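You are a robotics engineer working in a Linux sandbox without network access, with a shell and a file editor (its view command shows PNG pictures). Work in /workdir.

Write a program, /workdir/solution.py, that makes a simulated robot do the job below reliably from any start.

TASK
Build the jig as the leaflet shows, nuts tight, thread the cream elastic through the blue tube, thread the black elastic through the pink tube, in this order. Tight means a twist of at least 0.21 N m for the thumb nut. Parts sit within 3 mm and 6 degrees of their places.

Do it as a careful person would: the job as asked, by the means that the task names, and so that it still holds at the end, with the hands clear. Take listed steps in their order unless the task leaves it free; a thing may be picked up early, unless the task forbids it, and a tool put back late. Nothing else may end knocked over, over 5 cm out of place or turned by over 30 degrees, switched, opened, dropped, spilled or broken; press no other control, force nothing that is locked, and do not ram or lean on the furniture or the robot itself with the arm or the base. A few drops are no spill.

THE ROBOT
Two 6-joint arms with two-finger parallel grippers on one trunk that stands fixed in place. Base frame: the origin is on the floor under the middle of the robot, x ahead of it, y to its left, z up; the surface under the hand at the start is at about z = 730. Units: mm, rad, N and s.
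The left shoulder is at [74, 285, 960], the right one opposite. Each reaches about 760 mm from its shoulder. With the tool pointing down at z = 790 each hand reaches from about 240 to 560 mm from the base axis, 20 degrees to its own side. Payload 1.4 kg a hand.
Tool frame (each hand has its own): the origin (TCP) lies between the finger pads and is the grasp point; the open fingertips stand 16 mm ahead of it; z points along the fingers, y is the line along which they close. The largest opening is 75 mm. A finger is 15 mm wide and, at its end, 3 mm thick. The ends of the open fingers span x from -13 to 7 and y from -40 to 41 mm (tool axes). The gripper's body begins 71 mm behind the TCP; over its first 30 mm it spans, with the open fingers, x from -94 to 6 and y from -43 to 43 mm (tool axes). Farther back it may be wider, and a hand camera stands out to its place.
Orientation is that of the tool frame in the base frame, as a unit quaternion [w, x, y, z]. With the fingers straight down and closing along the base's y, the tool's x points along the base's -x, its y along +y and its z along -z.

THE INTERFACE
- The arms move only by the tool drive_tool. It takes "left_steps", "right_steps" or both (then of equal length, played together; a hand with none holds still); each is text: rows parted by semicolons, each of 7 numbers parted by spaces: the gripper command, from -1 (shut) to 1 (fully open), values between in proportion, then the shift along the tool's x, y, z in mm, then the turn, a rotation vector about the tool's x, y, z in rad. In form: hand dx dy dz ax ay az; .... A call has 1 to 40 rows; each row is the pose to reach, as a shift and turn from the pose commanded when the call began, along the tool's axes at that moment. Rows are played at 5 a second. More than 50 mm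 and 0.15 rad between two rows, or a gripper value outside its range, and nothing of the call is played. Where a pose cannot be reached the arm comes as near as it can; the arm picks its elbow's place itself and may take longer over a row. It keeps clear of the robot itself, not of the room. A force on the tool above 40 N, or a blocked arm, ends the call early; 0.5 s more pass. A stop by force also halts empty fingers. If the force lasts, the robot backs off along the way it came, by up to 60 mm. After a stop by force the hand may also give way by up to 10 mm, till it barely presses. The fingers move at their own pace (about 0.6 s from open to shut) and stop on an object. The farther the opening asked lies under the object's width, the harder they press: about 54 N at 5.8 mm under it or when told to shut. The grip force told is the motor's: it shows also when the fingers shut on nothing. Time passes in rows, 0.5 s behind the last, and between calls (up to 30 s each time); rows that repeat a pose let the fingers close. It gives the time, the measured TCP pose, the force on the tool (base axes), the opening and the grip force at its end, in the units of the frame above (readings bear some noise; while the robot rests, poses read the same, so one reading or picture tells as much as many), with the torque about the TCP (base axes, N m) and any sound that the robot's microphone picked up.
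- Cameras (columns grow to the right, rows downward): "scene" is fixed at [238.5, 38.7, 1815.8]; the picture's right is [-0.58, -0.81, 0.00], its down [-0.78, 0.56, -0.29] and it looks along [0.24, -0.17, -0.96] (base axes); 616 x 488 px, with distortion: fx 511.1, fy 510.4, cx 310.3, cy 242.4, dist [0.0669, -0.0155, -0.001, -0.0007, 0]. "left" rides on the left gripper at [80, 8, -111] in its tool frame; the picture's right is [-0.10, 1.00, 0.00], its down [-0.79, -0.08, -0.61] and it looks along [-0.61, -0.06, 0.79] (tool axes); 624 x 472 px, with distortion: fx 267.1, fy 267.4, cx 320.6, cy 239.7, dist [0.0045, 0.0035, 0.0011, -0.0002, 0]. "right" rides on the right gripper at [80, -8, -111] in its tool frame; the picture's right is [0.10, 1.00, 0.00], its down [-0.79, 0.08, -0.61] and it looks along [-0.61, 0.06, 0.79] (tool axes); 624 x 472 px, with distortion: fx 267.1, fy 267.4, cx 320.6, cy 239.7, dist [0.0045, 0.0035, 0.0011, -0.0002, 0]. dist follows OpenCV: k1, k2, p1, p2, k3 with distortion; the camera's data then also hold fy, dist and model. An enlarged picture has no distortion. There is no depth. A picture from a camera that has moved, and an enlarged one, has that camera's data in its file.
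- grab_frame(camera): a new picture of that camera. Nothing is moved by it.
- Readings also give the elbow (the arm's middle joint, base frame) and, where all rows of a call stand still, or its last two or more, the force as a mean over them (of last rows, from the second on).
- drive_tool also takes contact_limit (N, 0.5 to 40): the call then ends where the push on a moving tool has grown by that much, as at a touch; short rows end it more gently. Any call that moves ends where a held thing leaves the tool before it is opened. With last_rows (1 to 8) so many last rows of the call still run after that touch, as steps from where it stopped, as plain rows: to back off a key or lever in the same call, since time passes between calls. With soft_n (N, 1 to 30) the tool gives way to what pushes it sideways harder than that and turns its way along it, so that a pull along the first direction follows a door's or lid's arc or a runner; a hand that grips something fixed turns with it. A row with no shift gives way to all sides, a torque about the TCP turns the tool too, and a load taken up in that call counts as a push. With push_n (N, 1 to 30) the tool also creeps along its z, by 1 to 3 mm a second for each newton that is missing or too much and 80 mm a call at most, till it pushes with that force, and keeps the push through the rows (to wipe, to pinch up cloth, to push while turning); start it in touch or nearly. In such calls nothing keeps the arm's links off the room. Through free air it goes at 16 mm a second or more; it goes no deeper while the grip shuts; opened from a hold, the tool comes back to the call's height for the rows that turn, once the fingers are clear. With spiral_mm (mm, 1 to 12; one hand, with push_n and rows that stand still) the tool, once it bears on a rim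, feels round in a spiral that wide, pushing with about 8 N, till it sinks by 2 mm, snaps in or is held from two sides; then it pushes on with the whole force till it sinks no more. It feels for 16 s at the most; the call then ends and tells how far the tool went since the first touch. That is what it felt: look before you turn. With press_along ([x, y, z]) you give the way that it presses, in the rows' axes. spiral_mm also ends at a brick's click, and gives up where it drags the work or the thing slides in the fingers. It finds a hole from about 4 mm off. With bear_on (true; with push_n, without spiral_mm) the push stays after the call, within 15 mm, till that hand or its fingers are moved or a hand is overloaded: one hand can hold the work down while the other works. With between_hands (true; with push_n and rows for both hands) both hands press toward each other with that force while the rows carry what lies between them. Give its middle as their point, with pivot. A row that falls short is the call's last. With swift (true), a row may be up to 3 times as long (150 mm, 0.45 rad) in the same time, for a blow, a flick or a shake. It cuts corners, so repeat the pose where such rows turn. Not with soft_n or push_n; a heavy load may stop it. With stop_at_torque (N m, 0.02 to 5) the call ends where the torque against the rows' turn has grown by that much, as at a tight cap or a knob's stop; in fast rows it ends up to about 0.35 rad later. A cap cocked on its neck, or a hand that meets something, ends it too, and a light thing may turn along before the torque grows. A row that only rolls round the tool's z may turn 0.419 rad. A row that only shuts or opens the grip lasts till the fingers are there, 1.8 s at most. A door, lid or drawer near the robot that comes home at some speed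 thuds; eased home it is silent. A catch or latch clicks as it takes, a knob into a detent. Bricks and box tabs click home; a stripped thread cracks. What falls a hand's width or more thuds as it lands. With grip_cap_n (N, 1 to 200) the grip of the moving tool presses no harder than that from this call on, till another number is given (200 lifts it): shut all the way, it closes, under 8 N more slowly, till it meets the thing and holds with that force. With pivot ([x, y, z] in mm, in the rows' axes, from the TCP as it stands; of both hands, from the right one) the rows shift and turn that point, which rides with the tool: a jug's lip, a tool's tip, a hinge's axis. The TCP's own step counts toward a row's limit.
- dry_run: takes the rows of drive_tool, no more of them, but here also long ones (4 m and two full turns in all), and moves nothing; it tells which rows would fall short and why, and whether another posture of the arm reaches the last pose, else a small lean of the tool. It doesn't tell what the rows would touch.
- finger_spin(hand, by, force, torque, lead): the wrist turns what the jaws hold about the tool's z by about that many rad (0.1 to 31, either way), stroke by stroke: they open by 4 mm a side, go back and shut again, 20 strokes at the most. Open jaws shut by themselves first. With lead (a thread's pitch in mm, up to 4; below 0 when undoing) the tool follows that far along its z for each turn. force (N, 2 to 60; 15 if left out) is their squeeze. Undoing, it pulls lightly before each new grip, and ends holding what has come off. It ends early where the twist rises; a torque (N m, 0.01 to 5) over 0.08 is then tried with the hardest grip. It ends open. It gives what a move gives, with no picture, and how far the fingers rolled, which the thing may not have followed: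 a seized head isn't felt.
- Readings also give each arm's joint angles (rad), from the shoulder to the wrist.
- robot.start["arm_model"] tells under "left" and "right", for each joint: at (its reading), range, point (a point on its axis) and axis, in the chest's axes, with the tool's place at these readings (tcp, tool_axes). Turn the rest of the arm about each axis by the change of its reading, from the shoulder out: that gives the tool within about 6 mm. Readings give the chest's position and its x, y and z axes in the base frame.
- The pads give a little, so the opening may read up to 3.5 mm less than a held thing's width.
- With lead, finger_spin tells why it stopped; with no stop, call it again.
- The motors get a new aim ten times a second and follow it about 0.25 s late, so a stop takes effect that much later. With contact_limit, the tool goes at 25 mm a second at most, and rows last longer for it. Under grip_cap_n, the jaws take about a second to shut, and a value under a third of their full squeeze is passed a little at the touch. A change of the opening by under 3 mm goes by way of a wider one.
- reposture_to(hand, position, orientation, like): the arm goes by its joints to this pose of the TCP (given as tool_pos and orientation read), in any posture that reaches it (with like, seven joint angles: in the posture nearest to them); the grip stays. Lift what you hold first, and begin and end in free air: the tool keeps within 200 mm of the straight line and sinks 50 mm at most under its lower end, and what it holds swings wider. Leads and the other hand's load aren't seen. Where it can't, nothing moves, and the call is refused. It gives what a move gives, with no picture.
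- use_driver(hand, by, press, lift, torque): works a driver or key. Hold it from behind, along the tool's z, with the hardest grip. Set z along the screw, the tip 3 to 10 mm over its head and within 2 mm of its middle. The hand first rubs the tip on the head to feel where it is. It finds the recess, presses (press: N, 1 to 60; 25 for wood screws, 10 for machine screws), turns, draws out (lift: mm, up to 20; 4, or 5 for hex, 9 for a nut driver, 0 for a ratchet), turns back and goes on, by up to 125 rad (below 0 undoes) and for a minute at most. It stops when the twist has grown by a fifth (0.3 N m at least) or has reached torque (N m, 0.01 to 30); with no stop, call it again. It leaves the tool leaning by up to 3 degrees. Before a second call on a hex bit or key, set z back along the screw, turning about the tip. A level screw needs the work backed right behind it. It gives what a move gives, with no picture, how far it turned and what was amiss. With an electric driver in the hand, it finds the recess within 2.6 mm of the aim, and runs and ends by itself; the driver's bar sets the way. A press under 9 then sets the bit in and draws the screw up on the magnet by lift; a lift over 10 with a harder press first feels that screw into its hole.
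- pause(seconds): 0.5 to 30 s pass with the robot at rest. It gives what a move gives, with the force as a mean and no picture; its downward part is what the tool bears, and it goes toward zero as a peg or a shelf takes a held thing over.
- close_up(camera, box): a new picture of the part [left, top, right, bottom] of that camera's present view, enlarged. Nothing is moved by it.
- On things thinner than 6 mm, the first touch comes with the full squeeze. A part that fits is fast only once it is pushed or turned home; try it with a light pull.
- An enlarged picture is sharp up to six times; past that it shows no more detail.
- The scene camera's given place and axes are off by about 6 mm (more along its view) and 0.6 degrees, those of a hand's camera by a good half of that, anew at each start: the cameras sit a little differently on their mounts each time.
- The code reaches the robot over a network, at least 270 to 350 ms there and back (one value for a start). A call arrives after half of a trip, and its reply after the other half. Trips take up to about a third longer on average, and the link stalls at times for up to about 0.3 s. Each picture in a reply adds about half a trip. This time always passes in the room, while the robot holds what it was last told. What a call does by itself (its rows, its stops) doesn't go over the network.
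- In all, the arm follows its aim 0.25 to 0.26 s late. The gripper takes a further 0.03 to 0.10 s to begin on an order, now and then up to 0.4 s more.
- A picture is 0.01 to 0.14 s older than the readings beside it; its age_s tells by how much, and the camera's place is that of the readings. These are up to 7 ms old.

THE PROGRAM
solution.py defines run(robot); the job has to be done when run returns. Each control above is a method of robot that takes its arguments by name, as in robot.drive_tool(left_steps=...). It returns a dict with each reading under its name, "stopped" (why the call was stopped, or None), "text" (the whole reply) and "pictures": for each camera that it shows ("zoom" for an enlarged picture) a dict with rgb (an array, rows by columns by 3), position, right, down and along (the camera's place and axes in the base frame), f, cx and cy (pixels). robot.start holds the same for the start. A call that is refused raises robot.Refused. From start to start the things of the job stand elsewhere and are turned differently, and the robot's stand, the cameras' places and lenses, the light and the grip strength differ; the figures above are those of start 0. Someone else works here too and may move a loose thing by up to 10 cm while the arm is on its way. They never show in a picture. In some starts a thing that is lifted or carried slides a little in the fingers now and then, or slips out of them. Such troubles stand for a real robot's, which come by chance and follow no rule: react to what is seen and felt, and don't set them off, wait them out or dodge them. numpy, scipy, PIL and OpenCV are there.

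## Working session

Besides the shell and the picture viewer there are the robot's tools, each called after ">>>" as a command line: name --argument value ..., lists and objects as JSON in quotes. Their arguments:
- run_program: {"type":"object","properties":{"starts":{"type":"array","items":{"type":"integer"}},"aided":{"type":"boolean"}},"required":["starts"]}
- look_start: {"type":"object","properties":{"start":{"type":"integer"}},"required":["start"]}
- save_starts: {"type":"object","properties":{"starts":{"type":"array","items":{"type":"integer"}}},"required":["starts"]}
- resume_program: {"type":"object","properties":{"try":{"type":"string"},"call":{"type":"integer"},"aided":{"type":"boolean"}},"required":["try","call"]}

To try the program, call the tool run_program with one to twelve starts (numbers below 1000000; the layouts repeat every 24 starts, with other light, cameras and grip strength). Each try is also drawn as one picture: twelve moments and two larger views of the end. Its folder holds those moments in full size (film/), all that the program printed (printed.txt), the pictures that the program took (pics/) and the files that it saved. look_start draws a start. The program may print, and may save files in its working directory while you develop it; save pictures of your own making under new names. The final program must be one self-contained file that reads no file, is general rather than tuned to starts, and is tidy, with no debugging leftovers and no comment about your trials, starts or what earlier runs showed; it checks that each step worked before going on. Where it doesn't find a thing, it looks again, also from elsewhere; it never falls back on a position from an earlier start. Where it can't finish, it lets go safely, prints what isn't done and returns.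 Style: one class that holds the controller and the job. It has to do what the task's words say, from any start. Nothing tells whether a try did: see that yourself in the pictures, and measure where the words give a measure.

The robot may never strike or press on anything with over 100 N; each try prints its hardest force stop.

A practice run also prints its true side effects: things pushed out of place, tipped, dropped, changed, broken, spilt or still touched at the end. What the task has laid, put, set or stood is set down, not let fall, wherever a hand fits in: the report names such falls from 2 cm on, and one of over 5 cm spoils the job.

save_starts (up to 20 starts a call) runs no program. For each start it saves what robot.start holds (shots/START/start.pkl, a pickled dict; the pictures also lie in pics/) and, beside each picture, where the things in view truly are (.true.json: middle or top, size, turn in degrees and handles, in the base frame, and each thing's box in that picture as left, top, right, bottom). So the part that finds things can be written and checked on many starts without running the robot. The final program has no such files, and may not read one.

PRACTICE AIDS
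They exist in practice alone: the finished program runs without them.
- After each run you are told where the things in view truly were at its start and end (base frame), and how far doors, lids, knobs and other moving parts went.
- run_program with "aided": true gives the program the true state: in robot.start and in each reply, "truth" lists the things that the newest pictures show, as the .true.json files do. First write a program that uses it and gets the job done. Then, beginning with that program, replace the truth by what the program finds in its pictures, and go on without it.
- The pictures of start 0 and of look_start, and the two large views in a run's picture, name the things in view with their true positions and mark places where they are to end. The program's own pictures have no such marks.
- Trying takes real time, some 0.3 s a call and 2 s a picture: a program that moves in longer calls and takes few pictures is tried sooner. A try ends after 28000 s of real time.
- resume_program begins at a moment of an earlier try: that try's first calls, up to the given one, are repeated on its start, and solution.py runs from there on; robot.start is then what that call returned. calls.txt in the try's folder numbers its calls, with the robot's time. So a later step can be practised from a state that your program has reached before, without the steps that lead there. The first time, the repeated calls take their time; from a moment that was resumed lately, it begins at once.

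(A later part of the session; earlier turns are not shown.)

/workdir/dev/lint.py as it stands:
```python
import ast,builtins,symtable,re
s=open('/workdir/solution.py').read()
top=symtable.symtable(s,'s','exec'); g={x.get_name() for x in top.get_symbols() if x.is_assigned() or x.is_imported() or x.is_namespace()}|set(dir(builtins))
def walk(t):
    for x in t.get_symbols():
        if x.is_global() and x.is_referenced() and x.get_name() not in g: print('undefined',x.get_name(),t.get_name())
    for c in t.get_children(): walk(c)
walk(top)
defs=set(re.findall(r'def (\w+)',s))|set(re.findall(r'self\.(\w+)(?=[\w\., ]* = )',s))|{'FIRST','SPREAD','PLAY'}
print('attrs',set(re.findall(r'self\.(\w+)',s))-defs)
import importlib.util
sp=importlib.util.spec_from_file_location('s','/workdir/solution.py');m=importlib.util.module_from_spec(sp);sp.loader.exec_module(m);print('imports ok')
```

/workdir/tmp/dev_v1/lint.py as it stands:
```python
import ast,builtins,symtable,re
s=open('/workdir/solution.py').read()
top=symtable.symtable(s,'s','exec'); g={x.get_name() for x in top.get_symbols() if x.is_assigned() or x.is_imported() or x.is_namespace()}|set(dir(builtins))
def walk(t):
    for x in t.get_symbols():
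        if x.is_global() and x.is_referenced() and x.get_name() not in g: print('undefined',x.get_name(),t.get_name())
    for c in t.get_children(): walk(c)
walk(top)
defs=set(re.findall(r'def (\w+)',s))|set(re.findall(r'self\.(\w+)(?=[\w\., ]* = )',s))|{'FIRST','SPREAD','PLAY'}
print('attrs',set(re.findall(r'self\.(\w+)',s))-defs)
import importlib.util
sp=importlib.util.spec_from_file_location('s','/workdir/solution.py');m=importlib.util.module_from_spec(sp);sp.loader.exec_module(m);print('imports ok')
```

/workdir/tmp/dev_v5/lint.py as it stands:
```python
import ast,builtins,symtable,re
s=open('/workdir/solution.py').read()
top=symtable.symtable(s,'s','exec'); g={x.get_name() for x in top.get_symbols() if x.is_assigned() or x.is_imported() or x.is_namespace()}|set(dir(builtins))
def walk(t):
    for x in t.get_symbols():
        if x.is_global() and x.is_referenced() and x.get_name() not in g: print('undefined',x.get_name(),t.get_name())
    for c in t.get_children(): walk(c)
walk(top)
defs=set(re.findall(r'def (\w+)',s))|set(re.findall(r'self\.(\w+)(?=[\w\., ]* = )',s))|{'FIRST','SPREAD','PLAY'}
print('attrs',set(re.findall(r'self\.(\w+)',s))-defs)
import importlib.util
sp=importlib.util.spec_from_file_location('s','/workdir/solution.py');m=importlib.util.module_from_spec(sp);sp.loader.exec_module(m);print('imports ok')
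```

View /workdir/tmp/m.png

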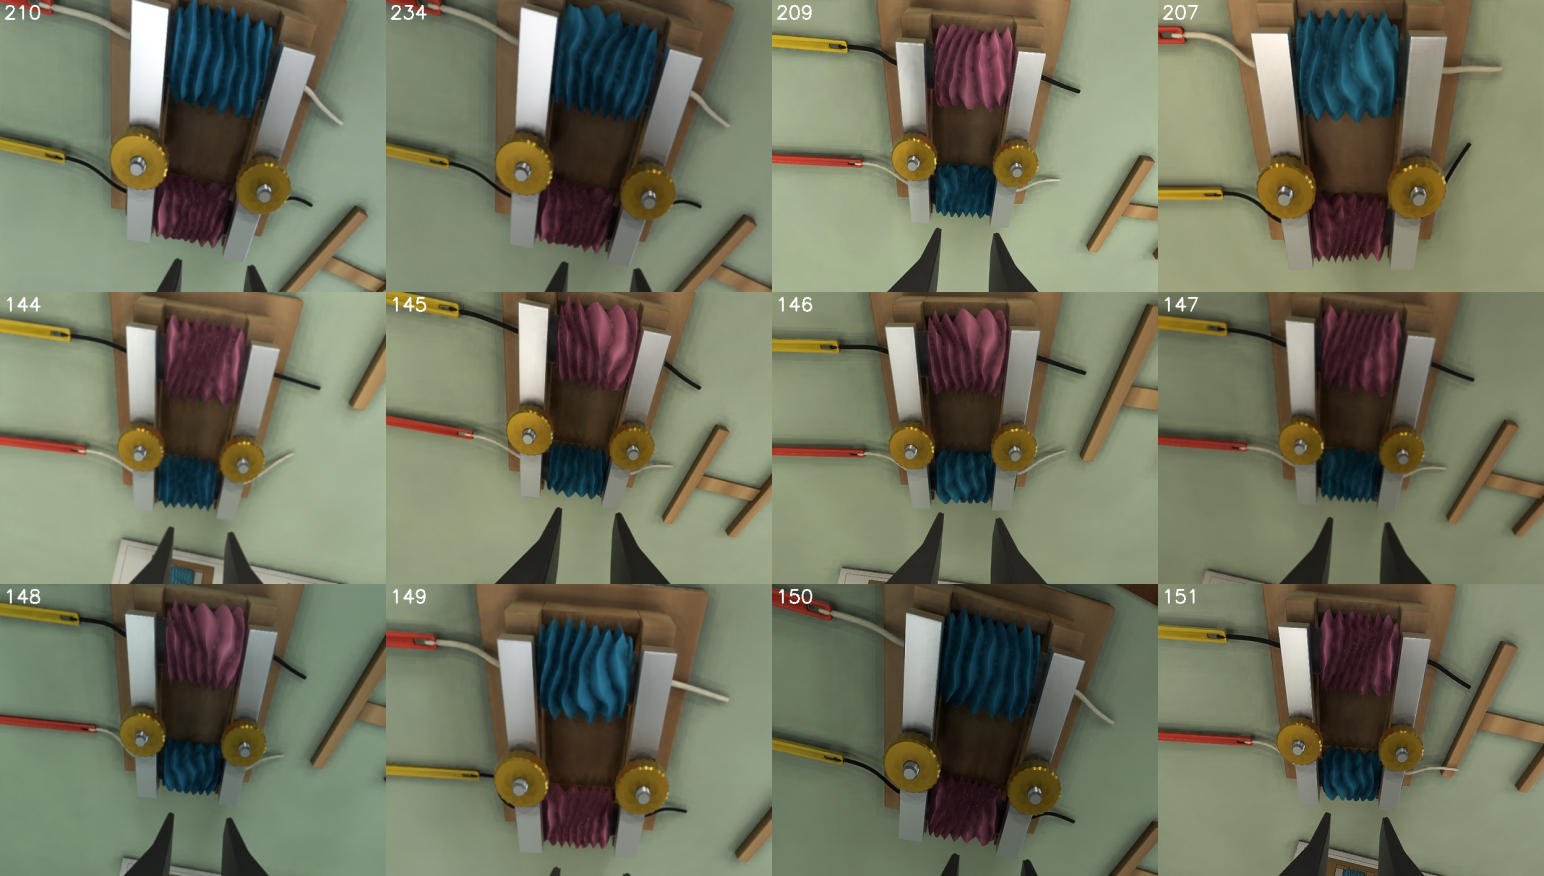

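View /workdir/runs/052_start210/film.png

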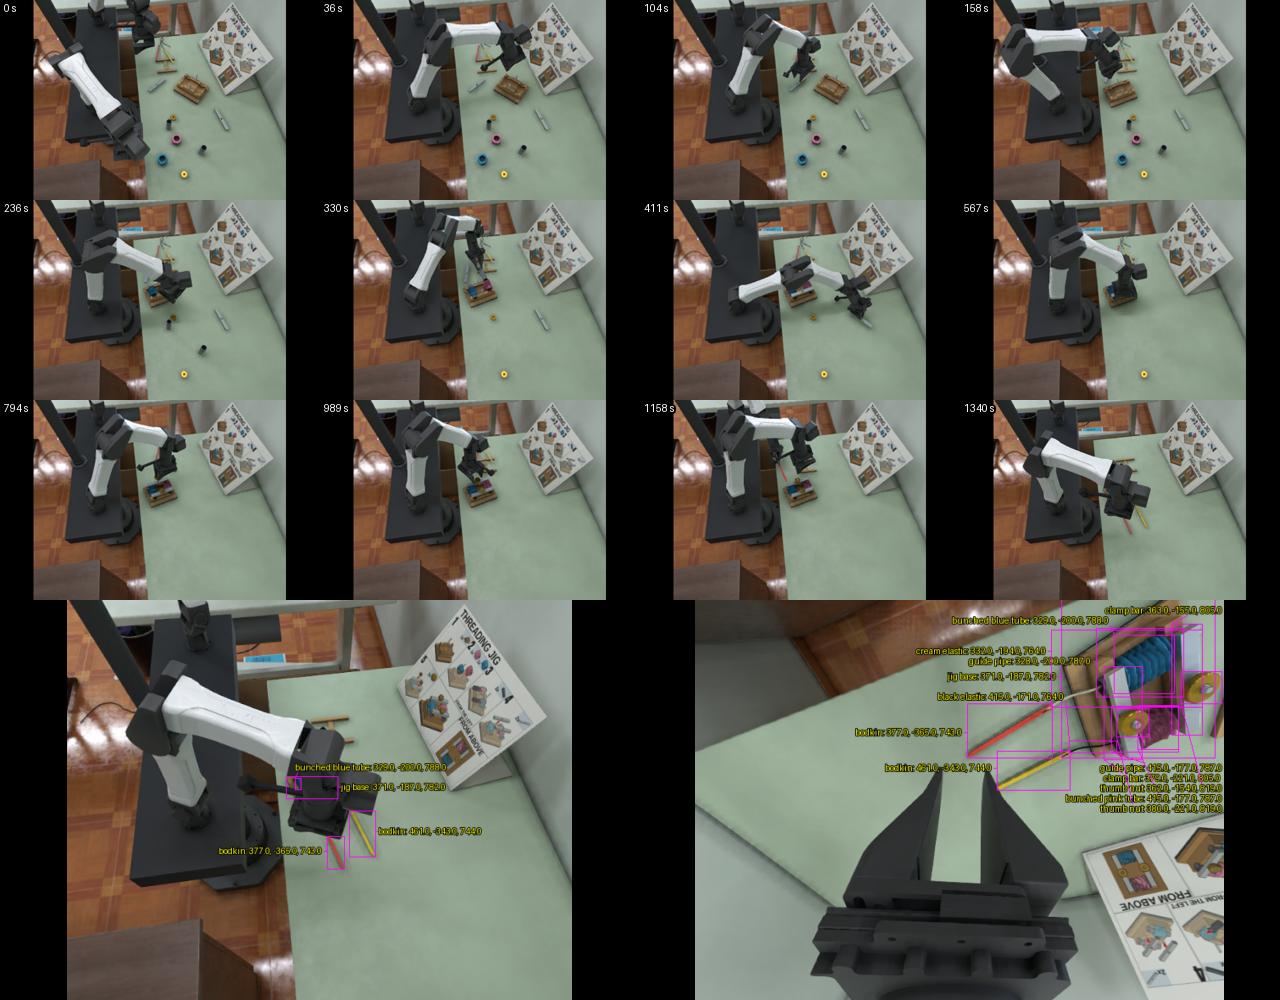

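```bash
cd /workdir; cmp solution.py tmp/final_v5.py && echo "solution.py is the tested build"; python3 dev/lint.py; grep -n "^import\|^from\|^class \|^def run" solution.py; grep -niE "say\(|truth|pickle|open\(|trial|debug|layout|todo|run [0-9]|start [0-9]" solution.py
```

```text
solution.py is the tested build
attrs set()
imports ok
11:import copy
13:import cv2
14:import numpy as np
15:from scipy.optimize import least_squares
16:from scipy.spatial import cKDTree
17:from scipy.spatial.transform import Rotation
191:class Shape:
390:class View:
525:class Fit:
927:class Calibration:
1070:class Trouble(Exception):
1074:class Part:
1190:class Job:
2942:def run(robot):
```

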